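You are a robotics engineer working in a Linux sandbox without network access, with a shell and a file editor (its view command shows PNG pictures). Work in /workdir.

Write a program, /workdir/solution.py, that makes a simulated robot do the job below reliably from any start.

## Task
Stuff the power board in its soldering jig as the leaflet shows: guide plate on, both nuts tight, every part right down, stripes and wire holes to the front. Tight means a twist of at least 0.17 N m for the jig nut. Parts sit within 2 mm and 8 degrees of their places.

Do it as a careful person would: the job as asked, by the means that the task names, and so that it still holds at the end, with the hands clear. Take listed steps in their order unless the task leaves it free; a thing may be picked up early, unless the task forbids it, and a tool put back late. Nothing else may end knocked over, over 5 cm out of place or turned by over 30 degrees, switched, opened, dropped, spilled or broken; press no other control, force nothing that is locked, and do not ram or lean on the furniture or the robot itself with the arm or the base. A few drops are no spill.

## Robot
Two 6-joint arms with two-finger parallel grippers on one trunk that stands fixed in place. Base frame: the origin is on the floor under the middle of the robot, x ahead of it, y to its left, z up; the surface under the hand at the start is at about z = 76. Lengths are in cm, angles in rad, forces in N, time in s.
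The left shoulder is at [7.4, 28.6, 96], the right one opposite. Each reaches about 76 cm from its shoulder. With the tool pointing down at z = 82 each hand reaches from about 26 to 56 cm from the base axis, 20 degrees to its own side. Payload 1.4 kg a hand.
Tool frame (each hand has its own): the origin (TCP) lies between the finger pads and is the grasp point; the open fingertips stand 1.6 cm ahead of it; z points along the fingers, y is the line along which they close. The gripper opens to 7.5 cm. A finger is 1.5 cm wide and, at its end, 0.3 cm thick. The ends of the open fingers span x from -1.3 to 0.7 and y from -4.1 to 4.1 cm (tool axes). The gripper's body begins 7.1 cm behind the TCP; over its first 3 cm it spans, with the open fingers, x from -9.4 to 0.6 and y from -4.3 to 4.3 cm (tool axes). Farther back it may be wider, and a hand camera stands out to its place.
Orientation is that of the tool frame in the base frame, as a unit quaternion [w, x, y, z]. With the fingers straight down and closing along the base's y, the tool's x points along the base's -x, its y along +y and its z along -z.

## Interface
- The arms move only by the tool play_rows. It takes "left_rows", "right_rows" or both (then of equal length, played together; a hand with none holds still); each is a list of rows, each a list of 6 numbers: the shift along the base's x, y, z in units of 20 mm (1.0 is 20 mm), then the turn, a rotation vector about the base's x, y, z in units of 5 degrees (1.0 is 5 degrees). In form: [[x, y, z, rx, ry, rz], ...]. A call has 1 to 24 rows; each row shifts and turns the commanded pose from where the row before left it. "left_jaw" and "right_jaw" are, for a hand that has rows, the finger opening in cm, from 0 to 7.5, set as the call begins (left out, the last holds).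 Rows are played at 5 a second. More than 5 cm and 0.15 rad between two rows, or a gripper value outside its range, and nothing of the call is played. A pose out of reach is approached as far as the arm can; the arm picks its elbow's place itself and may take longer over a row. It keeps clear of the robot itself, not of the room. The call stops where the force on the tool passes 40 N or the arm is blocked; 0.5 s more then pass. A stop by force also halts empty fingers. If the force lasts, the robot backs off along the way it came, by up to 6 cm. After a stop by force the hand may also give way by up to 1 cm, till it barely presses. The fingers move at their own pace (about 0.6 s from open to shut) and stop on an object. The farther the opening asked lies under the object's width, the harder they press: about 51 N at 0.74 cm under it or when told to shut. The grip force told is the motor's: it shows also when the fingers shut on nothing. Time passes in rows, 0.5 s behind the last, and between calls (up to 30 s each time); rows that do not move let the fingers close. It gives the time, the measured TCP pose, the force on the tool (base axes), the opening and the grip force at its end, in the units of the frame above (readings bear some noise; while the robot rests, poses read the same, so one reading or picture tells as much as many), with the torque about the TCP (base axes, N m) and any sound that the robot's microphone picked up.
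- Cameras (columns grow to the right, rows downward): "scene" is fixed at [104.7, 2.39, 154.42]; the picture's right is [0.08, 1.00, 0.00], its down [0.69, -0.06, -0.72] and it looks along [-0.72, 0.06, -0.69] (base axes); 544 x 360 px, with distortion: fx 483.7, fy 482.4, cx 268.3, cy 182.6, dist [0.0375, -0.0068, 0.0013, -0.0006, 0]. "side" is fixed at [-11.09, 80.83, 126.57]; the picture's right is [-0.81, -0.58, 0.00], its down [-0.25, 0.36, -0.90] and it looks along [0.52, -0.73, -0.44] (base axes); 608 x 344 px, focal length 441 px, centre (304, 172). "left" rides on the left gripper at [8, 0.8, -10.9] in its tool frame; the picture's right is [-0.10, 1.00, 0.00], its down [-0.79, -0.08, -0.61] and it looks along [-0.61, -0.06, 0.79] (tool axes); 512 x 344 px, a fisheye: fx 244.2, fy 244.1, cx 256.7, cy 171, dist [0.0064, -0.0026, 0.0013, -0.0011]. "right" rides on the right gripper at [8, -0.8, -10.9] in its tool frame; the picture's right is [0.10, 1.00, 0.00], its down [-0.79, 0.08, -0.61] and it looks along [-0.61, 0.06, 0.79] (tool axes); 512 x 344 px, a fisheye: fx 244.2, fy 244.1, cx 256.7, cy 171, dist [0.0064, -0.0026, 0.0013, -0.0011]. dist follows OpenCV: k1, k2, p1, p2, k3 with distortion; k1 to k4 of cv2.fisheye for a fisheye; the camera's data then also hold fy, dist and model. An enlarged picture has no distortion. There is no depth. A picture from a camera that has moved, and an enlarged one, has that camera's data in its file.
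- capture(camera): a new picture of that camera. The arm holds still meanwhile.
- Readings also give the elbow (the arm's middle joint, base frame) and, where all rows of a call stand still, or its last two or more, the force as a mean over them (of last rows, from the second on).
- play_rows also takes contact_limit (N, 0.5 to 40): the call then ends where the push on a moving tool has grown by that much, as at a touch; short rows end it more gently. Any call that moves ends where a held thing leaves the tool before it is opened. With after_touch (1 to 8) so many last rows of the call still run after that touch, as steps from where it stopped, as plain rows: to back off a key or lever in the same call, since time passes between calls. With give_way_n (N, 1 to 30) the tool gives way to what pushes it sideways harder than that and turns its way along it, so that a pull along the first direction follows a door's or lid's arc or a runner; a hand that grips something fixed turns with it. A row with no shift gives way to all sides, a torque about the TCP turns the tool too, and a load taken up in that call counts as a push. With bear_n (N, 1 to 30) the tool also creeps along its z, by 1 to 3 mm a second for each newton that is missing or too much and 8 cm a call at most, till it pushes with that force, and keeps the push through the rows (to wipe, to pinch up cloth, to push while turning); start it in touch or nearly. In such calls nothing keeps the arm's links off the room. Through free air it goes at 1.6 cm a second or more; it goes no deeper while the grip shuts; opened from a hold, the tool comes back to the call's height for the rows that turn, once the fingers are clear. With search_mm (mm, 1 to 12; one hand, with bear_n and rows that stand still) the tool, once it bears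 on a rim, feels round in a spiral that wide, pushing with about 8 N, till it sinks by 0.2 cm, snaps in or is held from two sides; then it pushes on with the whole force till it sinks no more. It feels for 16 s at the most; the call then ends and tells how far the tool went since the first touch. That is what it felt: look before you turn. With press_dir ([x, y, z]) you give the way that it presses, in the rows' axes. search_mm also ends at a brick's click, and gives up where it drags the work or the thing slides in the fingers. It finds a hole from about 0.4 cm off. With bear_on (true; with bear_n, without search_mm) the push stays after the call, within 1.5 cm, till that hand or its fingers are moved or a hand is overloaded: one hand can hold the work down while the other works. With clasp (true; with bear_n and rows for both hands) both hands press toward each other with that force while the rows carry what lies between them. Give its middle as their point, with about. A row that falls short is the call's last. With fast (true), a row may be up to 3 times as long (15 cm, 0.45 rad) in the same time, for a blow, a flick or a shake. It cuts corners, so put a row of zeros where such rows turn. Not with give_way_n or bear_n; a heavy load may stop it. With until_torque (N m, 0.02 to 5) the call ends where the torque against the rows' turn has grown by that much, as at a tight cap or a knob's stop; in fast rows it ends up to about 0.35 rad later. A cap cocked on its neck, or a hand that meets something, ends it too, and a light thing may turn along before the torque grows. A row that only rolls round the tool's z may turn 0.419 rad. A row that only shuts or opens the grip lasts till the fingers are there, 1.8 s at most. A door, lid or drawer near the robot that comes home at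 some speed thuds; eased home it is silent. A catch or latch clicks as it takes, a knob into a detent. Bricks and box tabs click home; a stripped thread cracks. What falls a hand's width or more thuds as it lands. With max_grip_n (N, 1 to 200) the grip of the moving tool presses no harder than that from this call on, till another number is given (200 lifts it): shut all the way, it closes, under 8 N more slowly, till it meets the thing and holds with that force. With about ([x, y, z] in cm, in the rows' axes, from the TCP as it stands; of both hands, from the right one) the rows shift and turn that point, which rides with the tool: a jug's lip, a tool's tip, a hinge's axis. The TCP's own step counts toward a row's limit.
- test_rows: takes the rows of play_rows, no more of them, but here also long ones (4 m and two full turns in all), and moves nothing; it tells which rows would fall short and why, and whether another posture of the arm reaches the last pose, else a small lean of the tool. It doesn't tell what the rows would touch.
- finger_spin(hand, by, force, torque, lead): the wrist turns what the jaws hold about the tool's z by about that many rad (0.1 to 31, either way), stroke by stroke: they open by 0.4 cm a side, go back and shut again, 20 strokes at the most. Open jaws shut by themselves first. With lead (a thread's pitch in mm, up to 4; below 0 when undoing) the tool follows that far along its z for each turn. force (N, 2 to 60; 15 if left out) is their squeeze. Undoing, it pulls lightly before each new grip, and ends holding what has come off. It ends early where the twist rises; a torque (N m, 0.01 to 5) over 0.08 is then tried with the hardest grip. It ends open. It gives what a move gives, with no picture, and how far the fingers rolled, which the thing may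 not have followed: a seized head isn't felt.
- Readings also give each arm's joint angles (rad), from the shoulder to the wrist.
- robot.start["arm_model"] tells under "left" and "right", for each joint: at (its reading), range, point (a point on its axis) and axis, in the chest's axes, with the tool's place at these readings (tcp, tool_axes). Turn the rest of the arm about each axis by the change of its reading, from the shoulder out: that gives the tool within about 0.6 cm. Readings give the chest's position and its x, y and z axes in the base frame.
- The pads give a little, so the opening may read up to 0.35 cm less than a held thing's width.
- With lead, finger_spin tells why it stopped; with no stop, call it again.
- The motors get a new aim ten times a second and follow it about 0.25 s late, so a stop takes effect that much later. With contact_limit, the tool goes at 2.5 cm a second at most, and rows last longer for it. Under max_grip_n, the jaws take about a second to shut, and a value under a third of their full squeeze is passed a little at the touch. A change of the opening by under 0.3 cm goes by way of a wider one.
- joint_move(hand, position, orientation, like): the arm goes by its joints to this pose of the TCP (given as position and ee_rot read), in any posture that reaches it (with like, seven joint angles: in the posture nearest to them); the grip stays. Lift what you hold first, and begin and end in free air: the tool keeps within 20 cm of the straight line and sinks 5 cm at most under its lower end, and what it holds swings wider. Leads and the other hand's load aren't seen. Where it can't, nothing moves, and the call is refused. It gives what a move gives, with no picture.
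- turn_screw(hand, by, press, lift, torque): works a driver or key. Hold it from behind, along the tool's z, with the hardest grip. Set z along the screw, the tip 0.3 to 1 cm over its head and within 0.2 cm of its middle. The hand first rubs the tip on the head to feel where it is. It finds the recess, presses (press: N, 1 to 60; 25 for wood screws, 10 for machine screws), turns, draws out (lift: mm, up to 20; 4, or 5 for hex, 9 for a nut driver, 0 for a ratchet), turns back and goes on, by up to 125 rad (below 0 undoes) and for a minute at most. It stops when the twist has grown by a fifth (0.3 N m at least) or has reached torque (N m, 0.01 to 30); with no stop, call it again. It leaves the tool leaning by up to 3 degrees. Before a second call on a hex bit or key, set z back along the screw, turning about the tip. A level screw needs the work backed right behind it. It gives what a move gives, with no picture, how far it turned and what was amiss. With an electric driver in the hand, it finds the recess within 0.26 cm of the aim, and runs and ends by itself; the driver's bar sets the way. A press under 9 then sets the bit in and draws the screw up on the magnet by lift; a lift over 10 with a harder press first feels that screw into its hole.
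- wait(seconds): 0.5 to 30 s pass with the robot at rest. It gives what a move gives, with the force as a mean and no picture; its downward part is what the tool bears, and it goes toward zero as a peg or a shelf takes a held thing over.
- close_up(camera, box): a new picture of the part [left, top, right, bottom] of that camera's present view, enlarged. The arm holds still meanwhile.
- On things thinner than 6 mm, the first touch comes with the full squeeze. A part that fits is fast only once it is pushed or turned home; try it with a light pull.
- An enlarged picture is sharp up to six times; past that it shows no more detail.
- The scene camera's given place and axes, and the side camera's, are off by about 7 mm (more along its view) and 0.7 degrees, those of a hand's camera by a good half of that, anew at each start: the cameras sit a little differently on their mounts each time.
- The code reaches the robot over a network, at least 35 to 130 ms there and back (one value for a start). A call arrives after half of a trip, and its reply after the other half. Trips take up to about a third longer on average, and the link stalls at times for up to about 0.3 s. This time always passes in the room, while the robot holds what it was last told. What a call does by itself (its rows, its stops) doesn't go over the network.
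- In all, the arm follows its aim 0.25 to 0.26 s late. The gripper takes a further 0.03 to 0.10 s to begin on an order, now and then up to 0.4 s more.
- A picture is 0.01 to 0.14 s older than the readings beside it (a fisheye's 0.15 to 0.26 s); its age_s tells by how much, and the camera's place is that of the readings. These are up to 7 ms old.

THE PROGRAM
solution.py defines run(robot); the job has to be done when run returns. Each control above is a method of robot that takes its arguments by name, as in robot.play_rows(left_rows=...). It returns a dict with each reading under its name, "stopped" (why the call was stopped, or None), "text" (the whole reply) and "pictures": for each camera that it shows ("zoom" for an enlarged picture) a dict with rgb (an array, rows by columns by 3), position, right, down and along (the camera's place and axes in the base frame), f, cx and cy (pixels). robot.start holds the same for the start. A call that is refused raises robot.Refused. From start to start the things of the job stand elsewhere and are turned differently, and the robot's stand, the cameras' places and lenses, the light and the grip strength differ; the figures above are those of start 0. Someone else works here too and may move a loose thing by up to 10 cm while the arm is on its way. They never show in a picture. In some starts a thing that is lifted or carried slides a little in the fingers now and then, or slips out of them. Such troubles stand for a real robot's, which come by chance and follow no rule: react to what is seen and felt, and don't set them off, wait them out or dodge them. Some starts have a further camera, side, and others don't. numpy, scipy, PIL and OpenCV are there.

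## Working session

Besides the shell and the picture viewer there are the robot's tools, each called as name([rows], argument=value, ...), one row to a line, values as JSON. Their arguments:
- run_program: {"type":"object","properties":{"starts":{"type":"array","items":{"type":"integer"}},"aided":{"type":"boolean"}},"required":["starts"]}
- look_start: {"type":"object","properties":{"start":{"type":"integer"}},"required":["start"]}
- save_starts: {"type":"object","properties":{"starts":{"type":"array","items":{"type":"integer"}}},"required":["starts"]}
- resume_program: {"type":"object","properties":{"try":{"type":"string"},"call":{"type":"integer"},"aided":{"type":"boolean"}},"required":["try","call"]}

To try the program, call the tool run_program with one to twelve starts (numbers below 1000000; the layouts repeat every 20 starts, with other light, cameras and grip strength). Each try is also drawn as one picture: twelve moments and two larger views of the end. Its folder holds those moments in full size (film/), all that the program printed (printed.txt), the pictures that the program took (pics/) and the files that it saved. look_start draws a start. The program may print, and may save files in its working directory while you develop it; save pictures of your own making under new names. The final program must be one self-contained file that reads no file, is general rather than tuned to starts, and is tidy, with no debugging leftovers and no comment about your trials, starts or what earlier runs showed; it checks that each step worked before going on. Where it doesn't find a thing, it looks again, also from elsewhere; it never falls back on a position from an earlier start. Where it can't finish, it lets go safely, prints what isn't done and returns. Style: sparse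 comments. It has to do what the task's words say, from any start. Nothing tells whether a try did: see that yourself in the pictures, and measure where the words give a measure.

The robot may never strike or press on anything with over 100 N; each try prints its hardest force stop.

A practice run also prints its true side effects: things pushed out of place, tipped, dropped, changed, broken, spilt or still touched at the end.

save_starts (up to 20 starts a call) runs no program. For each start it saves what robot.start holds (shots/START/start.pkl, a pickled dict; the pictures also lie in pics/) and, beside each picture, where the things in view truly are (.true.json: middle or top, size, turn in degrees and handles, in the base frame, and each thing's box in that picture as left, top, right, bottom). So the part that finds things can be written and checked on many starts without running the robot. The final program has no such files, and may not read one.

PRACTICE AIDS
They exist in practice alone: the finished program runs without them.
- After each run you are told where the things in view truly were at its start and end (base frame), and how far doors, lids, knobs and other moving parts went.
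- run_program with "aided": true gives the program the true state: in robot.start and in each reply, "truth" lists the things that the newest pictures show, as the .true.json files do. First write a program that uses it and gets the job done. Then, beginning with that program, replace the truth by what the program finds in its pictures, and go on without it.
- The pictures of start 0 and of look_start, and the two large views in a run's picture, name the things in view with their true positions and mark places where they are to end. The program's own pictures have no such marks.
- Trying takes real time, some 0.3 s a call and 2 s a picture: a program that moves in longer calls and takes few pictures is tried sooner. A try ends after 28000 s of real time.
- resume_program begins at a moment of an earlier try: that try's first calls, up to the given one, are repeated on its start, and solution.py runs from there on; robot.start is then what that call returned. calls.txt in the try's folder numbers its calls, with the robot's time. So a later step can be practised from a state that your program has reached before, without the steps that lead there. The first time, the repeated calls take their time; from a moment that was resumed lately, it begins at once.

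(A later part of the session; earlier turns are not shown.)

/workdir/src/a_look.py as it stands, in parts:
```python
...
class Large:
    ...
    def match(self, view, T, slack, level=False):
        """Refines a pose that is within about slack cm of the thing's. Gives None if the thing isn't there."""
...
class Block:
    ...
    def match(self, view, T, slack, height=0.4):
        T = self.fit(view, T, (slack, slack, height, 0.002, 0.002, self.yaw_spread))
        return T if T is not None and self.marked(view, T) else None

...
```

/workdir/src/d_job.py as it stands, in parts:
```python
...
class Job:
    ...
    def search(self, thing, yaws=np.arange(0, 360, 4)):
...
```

run_program(starts=[3,4,12,15,1,6,7,10,0,5,9,13])

```text
start 3: the program ran to its end; ended at 887 s after 534 calls; force stops 0; side effects: none; picture: runs/025_start3/film.png
truly, at the start (base frame, cm): bare power board middle [45.2, 30.5, 79.0], turned 0.0 degrees; guide plate middle [45.2, 45.5, 78.9], turned 0.0 degrees; transformer middle [52.4, -8.4, 78.8], turned -90.0 degrees; ring choke middle [52.4, -15.2, 78.9], turned -90.0 degrees; large capacitor middle [52.4, -21.6, 79.0], turned -90.0 degrees; large capacitor middle [52.4, -27.6, 79.0], turned -90.0 degrees; small capacitor middle [47.2, -21.6, 78.5], turned -90.0 degrees; small capacitor middle [47.2, -27.6, 78.5], turned -90.0 degrees; film capacitor middle [47.0, -8.4, 78.3], turned -90.0 degrees; film capacitor middle [47.0, -14.8, 78.3], turned -90.0 degrees; relay middle [42.2, -8.4, 78.3], turned -90.0 degrees; relay middle [42.2, -14.8, 78.3], turned -90.0 degrees; relay middle [42.2, -21.6, 78.3], turned -90.0 degrees; relay middle [42.2, -27.6, 78.3], turned -90.0 degrees; three-way terminal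 middle [37.6, -14.8, 78.3], turned -90.0 degrees; three-way terminal middle [37.6, -21.6, 78.3], turned -90.0 degrees
truly, at the end (base frame, cm): bare power board middle [46.4, 10.0, 80.2], turned -90.0 degrees; guide plate middle [46.4, 10.0, 80.6], turned -90.0 degrees; transformer middle [52.4, -8.4, 78.8], turned -90.0 degrees; ring choke middle [51.2, 12.0, 80.4], turned -91.0 degrees; large capacitor middle [52.4, -21.6, 79.0], turned -90.0 degrees; large capacitor middle [52.4, -27.6, 79.0], turned -90.0 degrees; small capacitor middle [47.2, -21.6, 78.5], turned -90.0 degrees; small capacitor middle [47.2, -27.6, 78.5], turned -90.0 degrees; film capacitor middle [47.0, -8.4, 78.3], turned -92.0 degrees; film capacitor middle [47.0, -14.8, 78.3], turned -90.0 degrees; relay middle [42.1, -8.4, 78.3], turned -89.0 degrees; relay middle [42.2, -14.8, 78.3], turned -90.0 degrees; relay middle [42.2, -21.6, 78.3], turned -90.0 degrees; relay middle [42.2, -27.6, 78.3], turned -90.0 degrees; three-way terminal middle [37.6, -14.8, 78.3], turned -90.0 degrees; three-way terminal middle [37.6, -21.6, 78.3], turned -90.0 degrees
[125 199s] nut started left (10, 100, -120)
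[203 352s] nut done
[228 394s] nut started right (18, 110, -35)
[389 656s] nut done
[534 887s] ring ch right 45 90090029990 [ 0.04 -0.19  0.14 -0.55]
[534 887s] END wall 4034

start 4: the program ran to its end; ended at 939 s after 459 calls; force stops 0; side effects: none; picture: runs/025_start4/film.png
truly, at the start (base frame, cm): bare power board middle [45.2, 30.5, 79.0], turned 0.0 degrees; guide plate middle [45.2, 45.5, 78.9], turned 0.0 degrees; transformer middle [52.4, -8.4, 78.8], turned -90.0 degrees; ring choke middle [52.4, -15.2, 78.9], turned -90.0 degrees; large capacitor middle [52.4, -21.6, 79.0], turned -90.0 degrees; large capacitor middle [52.4, -27.6, 79.0], turned -90.0 degrees; small capacitor middle [47.2, -21.6, 78.5], turned -90.0 degrees; small capacitor middle [47.2, -27.6, 78.5], turned -90.0 degrees; film capacitor middle [47.0, -8.4, 78.3], turned -90.0 degrees; film capacitor middle [47.0, -14.8, 78.3], turned -90.0 degrees; relay middle [42.2, -8.4, 78.3], turned -90.0 degrees; relay middle [42.2, -14.8, 78.3], turned -90.0 degrees; relay middle [42.2, -21.6, 78.3], turned -90.0 degrees; relay middle [42.2, -27.6, 78.3], turned -90.0 degrees; three-way terminal middle [37.6, -14.8, 78.3], turned -90.0 degrees; three-way terminal middle [37.6, -21.6, 78.3], turned -90.0 degrees
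truly, at the end (base frame, cm): bare power board middle [46.4, 10.0, 80.2], turned -90.0 degrees; guide plate middle [46.4, 10.0, 80.6], turned -90.0 degrees; transformer middle [52.4, -8.4, 78.8], turned -90.0 degrees; ring choke middle [52.4, -15.2, 78.9], turned -90.0 degrees; large capacitor middle [52.4, -21.6, 79.0], turned -90.0 degrees; large capacitor middle [52.4, -27.6, 79.0], turned -90.0 degrees; small capacitor middle [47.2, -21.6, 78.5], turned -90.0 degrees; small capacitor middle [47.2, -27.6, 78.5], turned -90.0 degrees; film capacitor middle [47.0, -8.4, 78.3], turned -90.0 degrees; film capacitor middle [47.0, -14.8, 78.3], turned -90.0 degrees; relay middle [42.2, -8.4, 78.3], turned -90.0 degrees; relay middle [42.2, -14.8, 78.3], turned -90.0 degrees; relay middle [42.2, -21.6, 78.3], turned -90.0 degrees; relay middle [42.2, -27.6, 78.3], turned -90.0 degrees; three-way terminal middle [37.6, -14.8, 78.3], turned -90.0 degrees; three-way terminal middle [37.6, -21.6, 78.3], turned -90.0 degrees
[130 203s] nut started left (10, 100, -120)
[202 354s] nut done
Trying again: the fingers missed the nut
Trying again: the fingers missed the nut
Trying again: the fingers missed the nut
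Trying again: the fingers missed the nut
[275 503s] TROUBLE a nut isn't where it was
Trying again: a nut isn't where it was
Trying again: a nut isn't where it was
Trying again: a nut isn't where it was
Trying again: a nut isn't where it was
[453 930s] TROUBLE a nut isn't where it was
[453 930s] nut done
[457 936s] TROUBLE a ring choke isn't where it was
[459 939s] TROUBLE a ring choke isn't where it was
[459 939s] END wall 2492

start 12: the program ran to its end; ended at 1261 s after 670 calls; force stops 0; side effects: none; picture: runs/025_start12/film.png
truly, at the start (base frame, cm): bare power board middle [45.2, 30.5, 79.0], turned 0.0 degrees; guide plate middle [45.2, 45.5, 78.9], turned 0.0 degrees; transformer middle [52.4, -8.4, 78.8], turned -90.0 degrees; ring choke middle [52.4, -15.2, 78.9], turned -90.0 degrees; large capacitor middle [52.4, -21.6, 79.0], turned -90.0 degrees; large capacitor middle [52.4, -27.6, 79.0], turned -90.0 degrees; small capacitor middle [47.2, -21.6, 78.5], turned -90.0 degrees; small capacitor middle [47.2, -27.6, 78.5], turned -90.0 degrees; film capacitor middle [47.0, -8.4, 78.3], turned -90.0 degrees; film capacitor middle [47.0, -14.8, 78.3], turned -90.0 degrees; relay middle [42.2, -8.4, 78.3], turned -90.0 degrees; relay middle [42.2, -14.8, 78.3], turned -90.0 degrees; relay middle [42.2, -21.6, 78.3], turned -90.0 degrees; relay middle [42.2, -27.6, 78.3], turned -90.0 degrees; three-way terminal middle [37.6, -14.8, 78.3], turned -90.0 degrees; three-way terminal middle [37.6, -21.6, 78.3], turned -90.0 degrees
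truly, at the end (base frame, cm): bare power board middle [44.5, 10.7, 80.2], turned -100.0 degrees; guide plate middle [44.4, 10.7, 80.6], turned -100.0 degrees; transformer middle [52.4, -8.4, 78.8], turned -90.0 degrees; ring choke middle [52.3, -15.2, 78.9], turned -90.0 degrees; large capacitor middle [52.3, -21.6, 79.0], turned -90.0 degrees; large capacitor middle [52.3, -27.6, 79.0], turned -90.0 degrees; small capacitor middle [47.1, -21.6, 78.5], turned -90.0 degrees; small capacitor middle [47.1, -27.6, 78.5], turned -90.0 degrees; film capacitor middle [48.5, -8.4, 78.0], turned -90.0 degrees; film capacitor middle [46.9, -14.8, 78.3], turned -90.0 degrees; relay middle [38.8, -11.3, 78.4], turned -81.0 degrees; relay middle [42.1, -14.8, 78.3], turned -90.0 degrees; relay middle [42.1, -21.6, 78.3], turned -90.0 degrees; relay middle [42.1, -27.6, 78.3], turned -90.0 degrees; three-way terminal middle [37.5, -14.8, 78.3], turned -90.0 degrees; three-way terminal middle [37.5, -21.6, 78.3], turned -90.0 degrees
[164 279s] nut started left (10, 100, -120)
[236 428s] nut done
[258 470s] nut started right (25, 110, -40)
[670 1261s] TROUBLE a nut won't go tight
Traceback (most recent call last):
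  File "solution.py", line 1443, in run
    script(job)
    ~~~~~~^^^^^
  File "solution.py", line 1524, in script
    for stud in STUDS: attempt(job, job.fit_nut, stud); tell('nut done')
                       ~~~~~~~^^^^^^^^^^^^^^^^^^^^^^^^
  File "solution.py", line 1511, in attempt
    try: return step(*args)
                ~~~~^^^^^^^
  File "solution.py", line 1301, in fit_nut
    self.persist(self.start_nut, axis, *room)
    ~~~~~~~~~~~~^^^^^^^^^^^^^^^^^^^^^^^^^^^^^
  File "solution.py", line 1161, in persist
    return step(*args)
  File "solution.py", line 1237, in start_nut
    nut = min(self.pieces(NUT), key=lambda piece: (self.doubts(piece), apart(piece.place, axis)))
ValueError: min() iterable argument is empty
[670 1261s] END wall 4897

start 15: the program ran to its end; ended at 1216 s after 674 calls; force stops 0; side effects: none; picture: runs/025_start15/film.png
truly, at the start (base frame, cm): bare power board middle [45.2, 30.5, 79.0], turned 0.0 degrees; guide plate middle [45.2, 45.5, 78.9], turned 0.0 degrees; transformer middle [52.4, -8.4, 78.8], turned -90.0 degrees; ring choke middle [52.4, -15.2, 78.9], turned -90.0 degrees; large capacitor middle [52.4, -21.6, 79.0], turned -90.0 degrees; large capacitor middle [52.4, -27.6, 79.0], turned -90.0 degrees; small capacitor middle [47.2, -21.6, 78.5], turned -90.0 degrees; small capacitor middle [47.2, -27.6, 78.5], turned -90.0 degrees; film capacitor middle [47.0, -8.4, 78.3], turned -90.0 degrees; film capacitor middle [47.0, -14.8, 78.3], turned -90.0 degrees; relay middle [42.2, -8.4, 78.3], turned -90.0 degrees; relay middle [42.2, -14.8, 78.3], turned -90.0 degrees; relay middle [42.2, -21.6, 78.3], turned -90.0 degrees; relay middle [42.2, -27.6, 78.3], turned -90.0 degrees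; three-way terminal middle [37.6, -14.8, 78.3], turned -90.0 degrees; three-way terminal middle [37.6, -21.6, 78.3], turned -90.0 degrees
truly, at the end (base frame, cm): bare power board middle [46.3, 10.0, 80.2], turned -91.0 degrees; guide plate middle [46.3, 10.0, 80.6], turned -91.0 degrees; transformer middle [52.4, -8.4, 78.8], turned -90.0 degrees; ring choke middle [51.2, 11.9, 80.4], turned -91.0 degrees; large capacitor middle [52.3, -21.6, 79.0], turned -90.0 degrees; large capacitor middle [52.3, -27.6, 79.0], turned -90.0 degrees; small capacitor middle [47.1, -21.6, 78.5], turned -90.0 degrees; small capacitor middle [47.1, -27.6, 78.5], turned -90.0 degrees; film capacitor middle [47.0, -8.4, 78.3], turned -90.0 degrees; film capacitor middle [47.0, -14.8, 78.3], turned -90.0 degrees; relay middle [42.2, -8.4, 78.3], turned -90.0 degrees; relay middle [42.2, -14.8, 78.3], turned -90.0 degrees; relay middle [42.1, -21.6, 78.3], turned -90.0 degrees; relay middle [42.1, -27.6, 78.3], turned -90.0 degrees; three-way terminal middle [37.6, -14.8, 78.3], turned -90.0 degrees; three-way terminal middle [37.5, -21.6, 78.3], turned -90.0 degrees
[113 184s] nut started left (10, 100, -125)
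[258 503s] nut done
[282 546s] nut started right (25, 100, -35)
[508 937s] nut done
[514 946s] TROUBLE a ring choke isn't where it was
[674 1215s] ring ch right 48 099999999990 [ 0.06 -0.12  0.11  0.58]
[674 1215s] END wall 5499

start 1: the program ran to its end; ended at 676 s after 437 calls; force stops 0; side effects: none; picture: runs/025_start1/film.png
truly, at the start (base frame, cm): bare power board middle [45.2, 30.5, 79.0], turned 0.0 degrees; guide plate middle [45.2, 45.5, 78.9], turned 0.0 degrees; transformer middle [52.4, -8.4, 78.8], turned -90.0 degrees; ring choke middle [52.4, -15.2, 78.9], turned -90.0 degrees; large capacitor middle [52.4, -21.6, 79.0], turned -90.0 degrees; large capacitor middle [52.4, -27.6, 79.0], turned -90.0 degrees; small capacitor middle [47.2, -21.6, 78.5], turned -90.0 degrees; small capacitor middle [47.2, -27.6, 78.5], turned -90.0 degrees; film capacitor middle [47.0, -8.4, 78.3], turned -90.0 degrees; film capacitor middle [47.0, -14.8, 78.3], turned -90.0 degrees; relay middle [42.2, -8.4, 78.3], turned -90.0 degrees; relay middle [42.2, -14.8, 78.3], turned -90.0 degrees; relay middle [42.2, -21.6, 78.3], turned -90.0 degrees; relay middle [42.2, -27.6, 78.3], turned -90.0 degrees; three-way terminal middle [37.6, -14.8, 78.3], turned -90.0 degrees; three-way terminal middle [37.6, -21.6, 78.3], turned -90.0 degrees
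truly, at the end (base frame, cm): bare power board middle [46.5, 10.0, 80.2], turned -90.0 degrees; guide plate middle [46.5, 10.1, 80.6], turned -90.0 degrees; transformer middle [52.4, -8.4, 78.8], turned -90.0 degrees; ring choke middle [52.4, -15.2, 78.9], turned -90.0 degrees; large capacitor middle [52.4, -21.6, 79.0], turned -90.0 degrees; large capacitor middle [52.4, -27.6, 79.0], turned -90.0 degrees; small capacitor middle [47.2, -21.6, 78.5], turned -90.0 degrees; small capacitor middle [47.2, -27.6, 78.5], turned -90.0 degrees; film capacitor middle [47.1, 18.1, 79.9], turned -90.0 degrees; film capacitor middle [47.0, -14.8, 78.3], turned -90.0 degrees; relay middle [44.3, 14.4, 79.9], turned -90.0 degrees; relay middle [42.2, -14.8, 78.3], turned -90.0 degrees; relay middle [42.2, -21.6, 78.3], turned -90.0 degrees; relay middle [42.2, -27.6, 78.3], turned -90.0 degrees; three-way terminal middle [41.4, 12.5, 79.9], turned -90.0 degrees; three-way terminal middle [37.6, -21.6, 78.3], turned -90.0 degrees
[189 285s] three-w left 33 00000000 [-0.05 -0.12  0.09 -0.39]
[275 411s] relay left 39 00000000 [-0.04 -0.09  0.09  0.44]
[385 564s] film ca left 33 90000000 [-0.02  0.    0.06 -0.24]
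[389 570s] TROUBLE a film capacitor isn't where it was
[437 676s] TROUBLE a film capacitor isn't where it was
[437 676s] END wall 3014

start 6: the program ran to its end; ended at 672 s after 450 calls; force stops 0; side effects: none; picture: runs/025_start6/film.png
truly, at the start (base frame, cm): bare power board middle [45.2, 30.5, 79.0], turned 0.0 degrees; guide plate middle [45.2, 45.5, 78.9], turned 0.0 degrees; transformer middle [52.4, -8.4, 78.8], turned -90.0 degrees; ring choke middle [52.4, -15.2, 78.9], turned -90.0 degrees; large capacitor middle [52.4, -21.6, 79.0], turned -90.0 degrees; large capacitor middle [52.4, -27.6, 79.0], turned -90.0 degrees; small capacitor middle [47.2, -21.6, 78.5], turned -90.0 degrees; small capacitor middle [47.2, -27.6, 78.5], turned -90.0 degrees; film capacitor middle [47.0, -8.4, 78.3], turned -90.0 degrees; film capacitor middle [47.0, -14.8, 78.3], turned -90.0 degrees; relay middle [42.2, -8.4, 78.3], turned -90.0 degrees; relay middle [42.2, -14.8, 78.3], turned -90.0 degrees; relay middle [42.2, -21.6, 78.3], turned -90.0 degrees; relay middle [42.2, -27.6, 78.3], turned -90.0 degrees; three-way terminal middle [37.6, -14.8, 78.3], turned -90.0 degrees; three-way terminal middle [37.6, -21.6, 78.3], turned -90.0 degrees
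truly, at the end (base frame, cm): bare power board middle [46.5, 10.0, 80.2], turned -90.0 degrees; guide plate middle [46.5, 10.1, 80.6], turned -90.0 degrees; transformer middle [52.4, -8.4, 78.8], turned -90.0 degrees; ring choke middle [52.4, -15.2, 78.9], turned -90.0 degrees; large capacitor middle [52.4, -21.6, 79.0], turned -90.0 degrees; large capacitor middle [52.4, -27.6, 79.0], turned -90.0 degrees; small capacitor middle [47.2, -21.6, 78.5], turned -90.0 degrees; small capacitor middle [47.2, -27.6, 78.5], turned -90.0 degrees; film capacitor middle [47.1, 18.1, 79.9], turned -90.0 degrees; film capacitor middle [47.0, -14.8, 78.3], turned -90.0 degrees; relay middle [44.3, 14.4, 79.9], turned -90.0 degrees; relay middle [42.2, -14.8, 78.3], turned -90.0 degrees; relay middle [42.2, -21.6, 78.3], turned -90.0 degrees; relay middle [42.2, -27.6, 78.3], turned -90.0 degrees; three-way terminal middle [41.4, 12.4, 79.9], turned -90.0 degrees; three-way terminal middle [37.6, -21.6, 78.3], turned -90.0 degrees
[186 273s] three-w left 33 00000000 [-0.03 -0.08  0.09 -0.46]
[302 437s] relay left 39 000900990 [ 0.01 -0.1   0.1   0.05]
[400 567s] film ca left 33 00000000 [0.01 0.03 0.04 0.1 ]
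[402 571s] TROUBLE a film capacitor isn't where it was
[450 672s] TROUBLE a film capacitor isn't where it was
[450 672s] END wall 2957

start 7: the program ran to its end; ended at 785 s after 505 calls; force stops 0; side effects: none; picture: runs/025_start7/film.png
truly, at the start (base frame, cm): bare power board middle [45.2, 30.5, 79.0], turned 0.0 degrees; guide plate middle [45.2, 45.5, 78.9], turned 0.0 degrees; transformer middle [52.4, -8.4, 78.8], turned -90.0 degrees; ring choke middle [52.4, -15.2, 78.9], turned -90.0 degrees; large capacitor middle [52.4, -21.6, 79.0], turned -90.0 degrees; large capacitor middle [52.4, -27.6, 79.0], turned -90.0 degrees; small capacitor middle [47.2, -21.6, 78.5], turned -90.0 degrees; small capacitor middle [47.2, -27.6, 78.5], turned -90.0 degrees; film capacitor middle [47.0, -8.4, 78.3], turned -90.0 degrees; film capacitor middle [47.0, -14.8, 78.3], turned -90.0 degrees; relay middle [42.2, -8.4, 78.3], turned -90.0 degrees; relay middle [42.2, -14.8, 78.3], turned -90.0 degrees; relay middle [42.2, -21.6, 78.3], turned -90.0 degrees; relay middle [42.2, -27.6, 78.3], turned -90.0 degrees; three-way terminal middle [37.6, -14.8, 78.3], turned -90.0 degrees; three-way terminal middle [37.6, -21.6, 78.3], turned -90.0 degrees
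truly, at the end (base frame, cm): bare power board middle [46.5, 10.0, 80.2], turned -90.0 degrees; guide plate middle [46.4, 10.0, 80.6], turned -90.0 degrees; transformer middle [52.4, -8.4, 78.8], turned -90.0 degrees; ring choke middle [52.4, -15.2, 78.9], turned -90.0 degrees; large capacitor middle [52.4, -21.6, 79.0], turned -90.0 degrees; large capacitor middle [52.4, -27.6, 79.0], turned -90.0 degrees; small capacitor middle [47.2, -21.6, 78.5], turned -90.0 degrees; small capacitor middle [47.2, -27.6, 78.5], turned -90.0 degrees; film capacitor middle [44.9, 17.7, 80.3], turned -90.0 degrees; film capacitor middle [47.0, -14.8, 78.3], turned -90.0 degrees; relay middle [44.3, 14.4, 79.9], turned -90.0 degrees; relay middle [42.2, -14.8, 78.3], turned -90.0 degrees; relay middle [42.2, -21.6, 78.3], turned -90.0 degrees; relay middle [42.2, -27.6, 78.3], turned -90.0 degrees; three-way terminal middle [41.4, 12.4, 79.9], turned -90.0 degrees; three-way terminal middle [37.6, -21.6, 78.3], turned -90.0 degrees
[174 270s] three-w left 30 00000000 [-0.03 -0.12  0.12 -1.02]
[270 402s] relay left 39 00000000 [ 0.02 -0.1   0.09 -0.51]
[453 676s] film ca left 33 099999999999 False
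[457 681s] TROUBLE a film capacitor isn't where it was
[505 785s] TROUBLE a film capacitor isn't where it was
[505 785s] END wall 3594

start 10: the program ran to its end; ended at 720 s after 469 calls; force stops 2, the hardest at 40 N; side effects: none; picture: runs/025_start10/film.png
truly, at the start (base frame, cm): bare power board middle [45.2, 30.5, 79.0], turned 0.0 degrees; guide plate middle [45.2, 45.5, 78.9], turned 0.0 degrees; transformer middle [52.4, -8.4, 78.8], turned -90.0 degrees; ring choke middle [52.4, -15.2, 78.9], turned -90.0 degrees; large capacitor middle [52.4, -21.6, 79.0], turned -90.0 degrees; large capacitor middle [52.4, -27.6, 79.0], turned -90.0 degrees; small capacitor middle [47.2, -21.6, 78.5], turned -90.0 degrees; small capacitor middle [47.2, -27.6, 78.5], turned -90.0 degrees; film capacitor middle [47.0, -8.4, 78.3], turned -90.0 degrees; film capacitor middle [47.0, -14.8, 78.3], turned -90.0 degrees; relay middle [42.2, -8.4, 78.3], turned -90.0 degrees; relay middle [42.2, -14.8, 78.3], turned -90.0 degrees; relay middle [42.2, -21.6, 78.3], turned -90.0 degrees; relay middle [42.2, -27.6, 78.3], turned -90.0 degrees; three-way terminal middle [37.6, -14.8, 78.3], turned -90.0 degrees; three-way terminal middle [37.6, -21.6, 78.3], turned -90.0 degrees
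truly, at the end (base frame, cm): bare power board middle [46.5, 10.0, 80.2], turned -90.0 degrees; guide plate middle [46.5, 10.1, 80.6], turned -90.0 degrees; transformer middle [52.5, -8.4, 78.8], turned -90.0 degrees; ring choke middle [52.5, -15.2, 78.9], turned -90.0 degrees; large capacitor middle [52.4, -21.6, 79.0], turned -90.0 degrees; large capacitor middle [52.4, -27.6, 79.0], turned -90.0 degrees; small capacitor middle [47.2, -21.6, 78.5], turned -90.0 degrees; small capacitor middle [47.2, -27.6, 78.5], turned -90.0 degrees; film capacitor middle [47.1, 18.0, 79.9], turned -90.0 degrees; film capacitor middle [46.7, -15.3, 78.0], turned -82.0 degrees; relay middle [44.3, 14.4, 79.9], turned -90.0 degrees; relay middle [42.3, -14.8, 78.3], turned -90.0 degrees; relay middle [42.2, -21.6, 78.3], turned -90.0 degrees; relay middle [42.2, -27.6, 78.3], turned -90.0 degrees; three-way terminal middle [41.4, 12.5, 79.9], turned -90.0 degrees; three-way terminal middle [37.6, -21.6, 78.3], turned -90.0 degrees
[182 291s] three-w left 30 09000000 [ 0.   -0.12  0.07 -0.56]
[278 430s] relay left 39 00010000 [-0.04 -0.07  0.08 -0.16]
[402 620s] film ca left 33 990909090 [ 0.06 -0.04  0.08 -0.29]
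[461 706s] TROUBLE a pose is out of the left arm's reach
[469 720s] TROUBLE a film capacitor isn't where it was
[469 720s] END wall 3491

start 0: the program ran to its end; ended at 970 s after 623 calls; force stops 0; side effects: none; picture: runs/025_start0/film.png
truly, at the start (base frame, cm): bare power board middle [45.2, 30.5, 79.0], turned 0.0 degrees; guide plate middle [45.2, 45.5, 78.9], turned 0.0 degrees; transformer middle [52.4, -8.4, 78.8], turned -90.0 degrees; ring choke middle [52.4, -15.2, 78.9], turned -90.0 degrees; large capacitor middle [52.4, -21.6, 79.0], turned -90.0 degrees; large capacitor middle [52.4, -27.6, 79.0], turned -90.0 degrees; small capacitor middle [47.2, -21.6, 78.5], turned -90.0 degrees; small capacitor middle [47.2, -27.6, 78.5], turned -90.0 degrees; film capacitor middle [47.0, -8.4, 78.3], turned -90.0 degrees; film capacitor middle [47.0, -14.8, 78.3], turned -90.0 degrees; relay middle [42.2, -8.4, 78.3], turned -90.0 degrees; relay middle [42.2, -14.8, 78.3], turned -90.0 degrees; relay middle [42.2, -21.6, 78.3], turned -90.0 degrees; relay middle [42.2, -27.6, 78.3], turned -90.0 degrees; three-way terminal middle [37.6, -14.8, 78.3], turned -90.0 degrees; three-way terminal middle [37.6, -21.6, 78.3], turned -90.0 degrees
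truly, at the end (base frame, cm): bare power board middle [46.4, 10.0, 80.2], turned -90.0 degrees; guide plate middle [46.4, 10.0, 80.6], turned -90.0 degrees; transformer middle [50.4, 17.2, 80.4], turned -90.0 degrees; ring choke middle [52.4, -15.2, 78.9], turned -90.0 degrees; large capacitor middle [50.9, 6.9, 80.6], turned -88.0 degrees; large capacitor middle [52.4, -27.6, 79.0], turned -90.0 degrees; small capacitor middle [47.4, 5.6, 80.1], turned -92.0 degrees; small capacitor middle [47.2, -27.6, 78.5], turned -90.0 degrees; film capacitor middle [47.0, -8.4, 78.3], turned -90.0 degrees; film capacitor middle [47.0, -14.8, 78.3], turned -90.0 degrees; relay middle [42.2, -8.4, 78.3], turned -90.0 degrees; relay middle [42.2, -14.8, 78.3], turned -90.0 degrees; relay middle [42.2, -21.6, 78.3], turned -90.0 degrees; relay middle [42.2, -27.6, 78.3], turned -90.0 degrees; three-way terminal middle [37.6, -14.8, 78.3], turned -90.0 degrees; three-way terminal middle [37.6, -21.6, 78.3], turned -90.0 degrees
[259 420s] two-way left 12 999999999999 False
[393 627s] small c right 24 999900090 [ 0.03 -0.08  0.14  1.73]
[488 771s] transfo left 42 00000090 [-0.03 -0.08  0.07 -0.93]
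[623 970s] large c right 33 90019000 [ 0.04 -0.01  0.08  1.39]
[623 970s] END wall 4452

start 5: the program ran to its end; ended at 842 s after 539 calls; force stops 0; side effects: none; picture: runs/025_start5/film.png
truly, at the start (base frame, cm): bare power board middle [45.2, 30.5, 79.0], turned 0.0 degrees; guide plate middle [45.2, 45.5, 78.9], turned 0.0 degrees; transformer middle [52.4, -8.4, 78.8], turned -90.0 degrees; ring choke middle [52.4, -15.2, 78.9], turned -90.0 degrees; large capacitor middle [52.4, -21.6, 79.0], turned -90.0 degrees; large capacitor middle [52.4, -27.6, 79.0], turned -90.0 degrees; small capacitor middle [47.2, -21.6, 78.5], turned -90.0 degrees; small capacitor middle [47.2, -27.6, 78.5], turned -90.0 degrees; film capacitor middle [47.0, -8.4, 78.3], turned -90.0 degrees; film capacitor middle [47.0, -14.8, 78.3], turned -90.0 degrees; relay middle [42.2, -8.4, 78.3], turned -90.0 degrees; relay middle [42.2, -14.8, 78.3], turned -90.0 degrees; relay middle [42.2, -21.6, 78.3], turned -90.0 degrees; relay middle [42.2, -27.6, 78.3], turned -90.0 degrees; three-way terminal middle [37.6, -14.8, 78.3], turned -90.0 degrees; three-way terminal middle [37.6, -21.6, 78.3], turned -90.0 degrees
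truly, at the end (base frame, cm): bare power board middle [46.4, 10.0, 80.2], turned -90.0 degrees; guide plate middle [46.4, 10.0, 80.6], turned -90.0 degrees; transformer middle [51.3, -4.5, 79.4], turned 88.0 degrees; ring choke middle [52.4, -15.2, 78.9], turned -90.0 degrees; large capacitor middle [50.6, 6.6, 80.7], turned -65.0 degrees; large capacitor middle [52.4, -27.6, 79.0], turned -90.0 degrees; small capacitor middle [47.4, 5.6, 80.1], turned -90.0 degrees; small capacitor middle [47.2, -27.6, 78.5], turned -90.0 degrees; film capacitor middle [47.0, -8.4, 78.3], turned -90.0 degrees; film capacitor middle [47.0, -14.8, 78.3], turned -90.0 degrees; relay middle [42.2, -8.4, 78.3], turned -90.0 degrees; relay middle [42.2, -14.8, 78.3], turned -90.0 degrees; relay middle [42.2, -21.6, 78.3], turned -90.0 degrees; relay middle [42.2, -27.6, 78.3], turned -90.0 degrees; three-way terminal middle [37.6, -14.8, 78.3], turned -90.0 degrees; three-way terminal middle [37.6, -21.6, 78.3], turned -90.0 degrees
[189 286s] two-way left 12 00000000 [ 0.01  0.11 -0.09 -0.91]
[297 448s] small c right 24 09990000 [ 0.04 -0.04  0.09 -0.2 ]
[305 465s] TROUBLE the transformer slipped out of the fingers
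[350 562s] TROUBLE can't find a transformer
[539 842s] large c right 33 009909099999 False
[539 842s] END wall 3643

start 9: the program ran to its end; ended at 782 s after 521 calls; force stops 0; side effects: none; picture: runs/025_start9/film.png
truly, at the start (base frame, cm): bare power board middle [45.2, 30.5, 79.0], turned 0.0 degrees; guide plate middle [45.2, 45.5, 78.9], turned 0.0 degrees; transformer middle [52.4, -8.4, 78.8], turned -90.0 degrees; ring choke middle [52.4, -15.2, 78.9], turned -90.0 degrees; large capacitor middle [52.4, -21.6, 79.0], turned -90.0 degrees; large capacitor middle [52.4, -27.6, 79.0], turned -90.0 degrees; small capacitor middle [47.2, -21.6, 78.5], turned -90.0 degrees; small capacitor middle [47.2, -27.6, 78.5], turned -90.0 degrees; film capacitor middle [47.0, -8.4, 78.3], turned -90.0 degrees; film capacitor middle [47.0, -14.8, 78.3], turned -90.0 degrees; relay middle [42.2, -8.4, 78.3], turned -90.0 degrees; relay middle [42.2, -14.8, 78.3], turned -90.0 degrees; relay middle [42.2, -21.6, 78.3], turned -90.0 degrees; relay middle [42.2, -27.6, 78.3], turned -90.0 degrees; three-way terminal middle [37.6, -14.8, 78.3], turned -90.0 degrees; three-way terminal middle [37.6, -21.6, 78.3], turned -90.0 degrees
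truly, at the end (base frame, cm): bare power board middle [46.4, 10.0, 80.2], turned -90.0 degrees; guide plate middle [46.4, 10.0, 80.6], turned -90.0 degrees; transformer middle [50.4, 17.2, 80.4], turned -90.0 degrees; ring choke middle [52.4, -15.2, 78.9], turned -90.0 degrees; large capacitor middle [50.8, 6.9, 80.6], turned -90.0 degrees; large capacitor middle [52.4, -27.6, 79.0], turned -90.0 degrees; small capacitor middle [47.4, 5.6, 80.1], turned -93.0 degrees; small capacitor middle [47.2, -27.6, 78.5], turned -90.0 degrees; film capacitor middle [47.0, -8.4, 78.3], turned -90.0 degrees; film capacitor middle [47.0, -14.8, 78.3], turned -90.0 degrees; relay middle [42.2, -8.4, 78.3], turned -90.0 degrees; relay middle [42.2, -14.8, 78.3], turned -90.0 degrees; relay middle [42.2, -21.6, 78.3], turned -90.0 degrees; relay middle [42.2, -27.6, 78.3], turned -90.0 degrees; three-way terminal middle [37.6, -14.8, 78.3], turned -90.0 degrees; three-way terminal middle [37.6, -21.6, 78.3], turned -90.0 degrees
[188 277s] two-way left 12 00000000 [-0.    0.07 -0.07 -0.86]
[309 461s] small c right 24 09999990 [ 0.04 -0.04  0.08 -0.54]
[418 621s] transfo left 39 90000000 [-0.03 -0.03  0.04 -0.67]
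[521 782s] large c right 36 99900090 [0.03 0.02 0.03 0.34]
[521 782s] END wall 3738

start 13: the program ran to its end; ended at 933 s after 596 calls; force stops 0; side effects: none; picture: runs/025_start13/film.png
truly, at the start (base frame, cm): bare power board middle [45.2, 30.5, 79.0], turned 0.0 degrees; guide plate middle [45.2, 45.5, 78.9], turned 0.0 degrees; transformer middle [52.4, -8.4, 78.8], turned -90.0 degrees; ring choke middle [52.4, -15.2, 78.9], turned -90.0 degrees; large capacitor middle [52.4, -21.6, 79.0], turned -90.0 degrees; large capacitor middle [52.4, -27.6, 79.0], turned -90.0 degrees; small capacitor middle [47.2, -21.6, 78.5], turned -90.0 degrees; small capacitor middle [47.2, -27.6, 78.5], turned -90.0 degrees; film capacitor middle [47.0, -8.4, 78.3], turned -90.0 degrees; film capacitor middle [47.0, -14.8, 78.3], turned -90.0 degrees; relay middle [42.2, -8.4, 78.3], turned -90.0 degrees; relay middle [42.2, -14.8, 78.3], turned -90.0 degrees; relay middle [42.2, -21.6, 78.3], turned -90.0 degrees; relay middle [42.2, -27.6, 78.3], turned -90.0 degrees; three-way terminal middle [37.6, -14.8, 78.3], turned -90.0 degrees; three-way terminal middle [37.6, -21.6, 78.3], turned -90.0 degrees
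truly, at the end (base frame, cm): bare power board middle [46.4, 10.0, 80.2], turned -90.0 degrees; guide plate middle [46.4, 10.0, 80.6], turned -90.0 degrees; transformer middle [50.4, 17.2, 80.4], turned -90.0 degrees; ring choke middle [52.4, -15.2, 78.9], turned -90.0 degrees; large capacitor middle [50.9, 6.9, 80.6], turned -87.0 degrees; large capacitor middle [52.4, -27.6, 79.0], turned -90.0 degrees; small capacitor middle [47.4, 5.6, 80.1], turned -94.0 degrees; small capacitor middle [47.2, -27.6, 78.5], turned -90.0 degrees; film capacitor middle [47.0, -8.4, 78.3], turned -90.0 degrees; film capacitor middle [47.0, -14.8, 78.3], turned -90.0 degrees; relay middle [42.2, -8.4, 78.3], turned -90.0 degrees; relay middle [42.2, -14.8, 78.3], turned -90.0 degrees; relay middle [42.2, -21.6, 78.3], turned -90.0 degrees; relay middle [42.2, -27.6, 78.3], turned -90.0 degrees; three-way terminal middle [37.6, -14.8, 78.3], turned -90.0 degrees; three-way terminal middle [37.6, -21.6, 78.3], turned -90.0 degrees
[178 278s] two-way left 12 00000000 [-0.03  0.03  0.03 -0.44]
[353 558s] small c right 24 999009099990 [ 0.05 -0.04  0.11 -0.48]
[452 705s] transfo left 42 00090000 [-0.02 -0.03  0.04 -0.68]
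[596 932s] large c right 33 099200990 [ 0.02 -0.02  0.06  3.08]
[596 932s] END wall 4323
```

```bash
cd /workdir && cat > tr.py <<'E'
import re,glob,sys,numpy as np,collections
R=[]
for f in sorted(glob.glob('runs/'+sys.argv[1]+'/log.txt')):
    for l in open(f):
        m=re.match(r'\[(\d+) \d+s\] TRIAL (\S+) (\w+) (\d+) ty (\S+) big (\d) push (\S+) stage (\d) calls (\d+) (.*)',l)
        if m: R.append(dict(run=f.split('/')[1][9:],n=m[1],part=m[2],side=m[3],lean=m[4],ty=m[5],big=m[6],push=m[7],stage=int(m[8]),calls=int(m[9]),rest=m[10]))
if len(sys.argv)==2:
    for keys in(('side','ty','big','push'),('part','ty'),('part','big')):
        d=collections.defaultdict(list)
        for r in R: d[tuple(r[k] for k in keys)].append(r['stage'])
        for k in sorted(d): print(*k,'%d/%d'%(sum(s<9 for s in d[k]),len(d[k])),end=';  ')
        print('\n')
    print(np.mean([r['calls'] for r in R]))
else:
    for r in R:
        s=' '.join(str(v) for v in r.values())
        if re.search(sys.argv[2],s): print(re.sub(r' \| ','|',s).replace('rise ','').replace('0.','.').replace('  ',' '))
E
python tr.py '025*'; python tr.py '025*' 'small|large' | cut -c1-170 | awk 'NR%2'
```

```text
left -1 0 3 17/23;  left -1 1 2 18/21;  left -1 1 3 17/20;  left -1 1 4.5 16/19;  left 1 0 3 15/22;  left 1 1 2 16/20;  left 1 1 3 14/21;  left 1 1 4.5 16/20;  right -1 0 3 2/16;  right -1 1 2 11/18;  right -1 1 3 10/16;  right -1 1 4.5 7/15;  right 1 0 3 4/10;  right 1 1 2 3/5;  right 1 1 3 3/10;  right 1 1 4.5 2/7;  

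film_ca -1 14/21;  film_ca 1 9/20;  large_c -1 15/22;  large_c 1 4/15;  relay -1 14/16;  relay 1 16/17;  ring_ch -1 8/23;  small_c -1 7/20;  small_c 1 8/17;  three-w -1 16/16;  three-w 1 15/16;  transfo -1 12/12;  transfo 1 9/12;  two-way -1 12/18;  two-way 1 12/18;  

film_ca 0 6/13;  film_ca 1 17/28;  large_c 0 2/10;  large_c 1 17/27;  relay 0 8/9;  relay 1 22/24;  ring_ch 0 1/6;  ring_ch 1 7/17;  small_c 0 3/10;  small_c 1 12/27;  three-w 0 7/8;  three-w 1 24/24;  transfo 0 5/6;  transfo 1 16/18;  two-way 0 6/9;  two-way 1 18/27;  

9.722433460076045
0 283 small_c right 24 1 1 4.5 9 11 .20 yaw .3|ho .10 -.23 1.68|di .48 -.34 1.41|pu -2.13 -1.89 1.19|ri -1.53 -1.20 1.07|se -1.19 -.98 .94|wi -1.23 -.87 .80|xs .61 .06 1.
0 324 small_c right 24 1 1 3 9 26 .20 yaw .5|ho .16 -.15 1.79|di .25 -.10 .48|pu -.52 -.65 .72|ri -.50 -.55 .66|se -.47 -.52 .45|wi -.33 -.43 .42|xs .48 -.03 .58
0 346 small_c right 24 1 0 3 0 9 .12 yaw -.1|ho -.06 .00 1.32|di .13 .11 .33|pu -.23 -.44 .48|ri -.29 -.35 -.11|se -.25 -.23 -.30
0 368 small_c right 24 1 1 2 0 8 .20 yaw .1|ho .16 .02 1.39|di .16 .10 .49|pu -.01 -.33 .44|ri -.26 -.42 .02|se -.16 -.30 -.23
0 388 small_c right 24 1 1 4.5 0 8 .20 yaw -.4|ho -.05 -.17 1.49|di .08 -.07 .46|pu -.19 -.31 .33|ri -.25 -.43 .03|se -.22 -.31 -.30
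0 529 large_c right 33 -1 1 3 0 7 .30 yaw .2|ho -.02 .21 1.48|di .27 .49 .86|pu -.69 -.42 .48|ri -.09 -.03 -.03|se -.06 -.00 -.20
0 572 large_c right 33 -1 0 3 1 19 .18 yaw .2|ho -.01 .18 1.61|di .50 .69 1.16|pu -.55 -.14 .71|ri -.64 -.39 .59|se -.54 -.29 .47|wi .05 .22 -.08
0 596 large_c right 33 -1 1 2 0 8 .30 yaw .3|ho .14 -.06 1.28|di .53 .39 .47|pu -.01 -.02 .18|ri -.11 -.02 -.11|se -.09 -.00 -.16
0 618 large_c right 33 -1 1 4.5 0 7 .30 yaw .3|ho .03 .07 1.22|di .28 .36 .30|pu -.07 .18 .14|ri -.09 .01 -.12|se .01 .11 -.22
13 214 small_c right 24 1 1 3 9 10 .20 yaw .4|ho .02 -.14 1.37|di .48 -.28 1.08|pu -.36 -.81 .75|ri -.47 -.69 .71|se -.35 -.66 .50|wi -.19 -.45 .45|xs .67 -.29 .79
13 242 small_c right 24 1 0 3 0 15 .12 yaw -.3|ho -.10 .04 1.29|di .39 -.30 .57|pu -.23 -.33 .52|ri -.34 -.42 .30|se -.28 -.32 -.14
13 267 small_c right 24 1 1 2 9 11 .20 yaw .3|ho .08 -.00 1.29|di .33 -.21 .55|pu -.75 -.38 .47|ri -.79 -.44 .58|se -.67 -.39 .45|wi -.46 -.23 .32|xs .62 -.42 1.25
13 289 small_c right 24 1 1 4.5 9 12 .20 yaw .1|ho .05 -.10 1.69|di .39 .05 .80|pu -.82 -.60 .65|ri -.72 -.47 .74|se -.59 -.42 .61|wi -.41 -.33 .55|xs .53 -.07 .64
13 326 small_c right 24 1 1 3 9 21 .20 yaw .2|ho -.00 .05 1.47|di .23 .06 .89|pu -.69 -.53 .71|ri -.68 -.43 .77|se -.55 -.41 .73|wi -.47 -.31 .55|xs .52 -.17 .80
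13 348 small_c right 24 1 0 3 0 8 .12 yaw -.3|ho .16 .04 1.67|di .15 .12 .61|pu -.30 -.25 .51|ri -.40 -.40 .10|se -.27 -.30 -.05
13 499 large_c right 33 1 1 3 9 17 .30 yaw .9|ho .23 -.18 1.85|di .68 -.58 1.37|pu -2.11 -1.14 1.12|ri -1.49 -1.65 1.29|se -1.05 -1.32 .99|wi -.89 -1.45 .95|xs 1.20 -.47 
13 539 large_c right 33 1 0 3 2 25 .18 yaw -.1|ho .14 -.07 1.47|di .33 -.05 .58|pu -.29 -.98 .70|ri -.59 -.84 .75|se -.55 -.72 .55|wi -.31 -.49 .37|xs .09 -.13 .15
13 559 large_c right 33 -1 1 2 0 6 .30 yaw -.0|ho .05 -.00 1.32|di .39 .35 .89|pu -.47 -.27 .50|ri -.03 -.08 -.10|se -.03 -.08 -.23
13 582 large_c right 33 -1 1 4.5 9 11 .30 yaw -.0|ho .23 .10 1.48|di .56 .45 1.05|pu -.69 -.53 .49|ri -.60 -.47 .68|se -.49 -.35 .53|wi -.30 -.31 .48|xs .35 .16 .78
5 212 small_c right 24 -1 1 3 0 10 .20 yaw .1|ho .10 .04 1.46|di .25 .23 .45|pu -.08 .12 .35|ri -.21 -.07 -.05|se -.17 -.08 -.20
5 237 small_c right 24 -1 0 3 9 14 .12 yaw -.2|ho .09 .08 1.83|di .41 .45 1.15|pu -.66 -.01 .72|ri -.48 -.18 .64|se -.44 -.20 .54|wi -.37 -.19 .49|xs .00 .03 .67
5 264 small_c right 24 -1 1 2 0 11 .20 yaw .5|ho -.02 .09 1.49|di .13 .24 .47|pu -.06 .19 .42|ri -.13 -.14 -.08|se -.03 -.09 -.20
5 282 small_c right 24 -1 1 4.5 0 8 .20 yaw -.0|ho .13 .03 1.43|di .26 .25 .47|pu -.16 .07 .33|ri -.23 .04 -.12|se -.18 .10 -.28
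5 369 large_c right 33 -1 1 3 0 9 .30 yaw .3|ho -.03 .08 1.21|di .17 .29 .15|pu .03 .15 .05|ri -.07 .11 -.05|se -.10 .08 -.22
5 401 large_c right 33 -1 0 3 9 14 .18 yaw .2|ho .18 .03 1.62|di .53 .44 1.12|pu -.65 -.40 .61|ri -.63 -.38 .63|se -.39 -.14 .65|wi -.26 -.08 .54|xs .03 -.17 .77
5 431 large_c right 33 -1 1 2 0 12 .30 yaw .4|ho .16 .12 1.60|di .30 .23 .51|pu .01 .10 .40|ri -.05 -.04 -.12|se .05 .07 -.22
5 462 large_c right 33 -1 1 4.5 0 11 .30 yaw .4|ho .00 .05 1.67|di .30 .39 .46|pu -.17 .13 .24|ri -.01 .00 -.06|se .03 .05 -.18
5 495 large_c right 33 -1 1 3 9 9 .30 yaw .4|ho .19 .08 1.43|di .59 .54 1.14|pu -.78 -.27 .52|ri -.77 -.19 .60|se -.50 .02 .56|wi -.40 -.13 .58|xs .47 .47 1.35
5 518 large_c right 33 -1 0 3 9 10 .18 yaw .3|ho .13 .04 1.50|di .32 .28 .83|pu -.77 -.40 .51|ri -.70 -.40 .52|se -.57 -.26 .46|wi -.17 -.06 .41|xs .34 .07 .65
9 212 small_c right 24 1 1 3 0 13 .20 yaw -.3|ho -.06 -.03 1.40|di .11 .09 .38|pu -.27 -.27 .38|ri -.39 -.45 -.08|se -.32 -.40 -.09
9 243 small_c right 24 1 0 3 9 17 .12 yaw .8|ho .05 .08 1.36|di .18 .04 .64|pu -.58 -.57 .68|ri -.64 -.53 .72|se -.59 -.50 .56|wi -.57 -.35 .43|xs 1.29 .06 .90
9 263 small_c right 24 -1 1 2 9 8 .20 yaw .0|ho .04 .16 1.66|di .42 .59 .99|pu -.46 .03 .62|ri -.54 -.11 .56|se -.54 -.11 .56|wi -.54 -.11 .47|xs .48 .20 .58
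9 296 small_c right 24 -1 1 4.5 9 21 .20 yaw .5|ho .06 -.03 1.50|di .43 .40 .83|pu -.63 -.36 .40|ri -.43 -.26 .56|se -.43 -.28 .51|wi -.39 -.23 .44|xs 1.05 .02 .82
9 440 large_c right 36 1 1 3 9 11 .30 yaw -.3|ho .06 -.10 1.44|di .29 -.06 .61|pu -1.13 -.67 .61|ri -.97 -.65 .70|se -.84 -.54 .52|wi -.51 -.66 .28|xs .35 -.61 .68
9 469 large_c right 36 1 0 3 9 13 .18 yaw -2.5|ho -.06 -.11 1.41|di .30 .02 .90|pu -1.69 -1.21 1.09|ri -1.36 -1.53 1.14|se -1.02 -1.39 1.04
9 487 large_c right 36 1 1 2 0 8 .30 yaw -.3|ho .14 -.03 1.60|di .12 .05 .29|pu -.18 -.23 .36|ri -.26 -.33 .03|se -.18 -.26 -.02
9 508 large_c right 36 1 1 4.5 9 9 .30 yaw -.0|ho .02 .04 1.43|di .42 -.33 1.12|pu -.76 -1.06 .81|ri -.63 -.90 .83|se -.50 -.82 .76|wi -.36 -.69 .66|xs .33 -.55 .77
```

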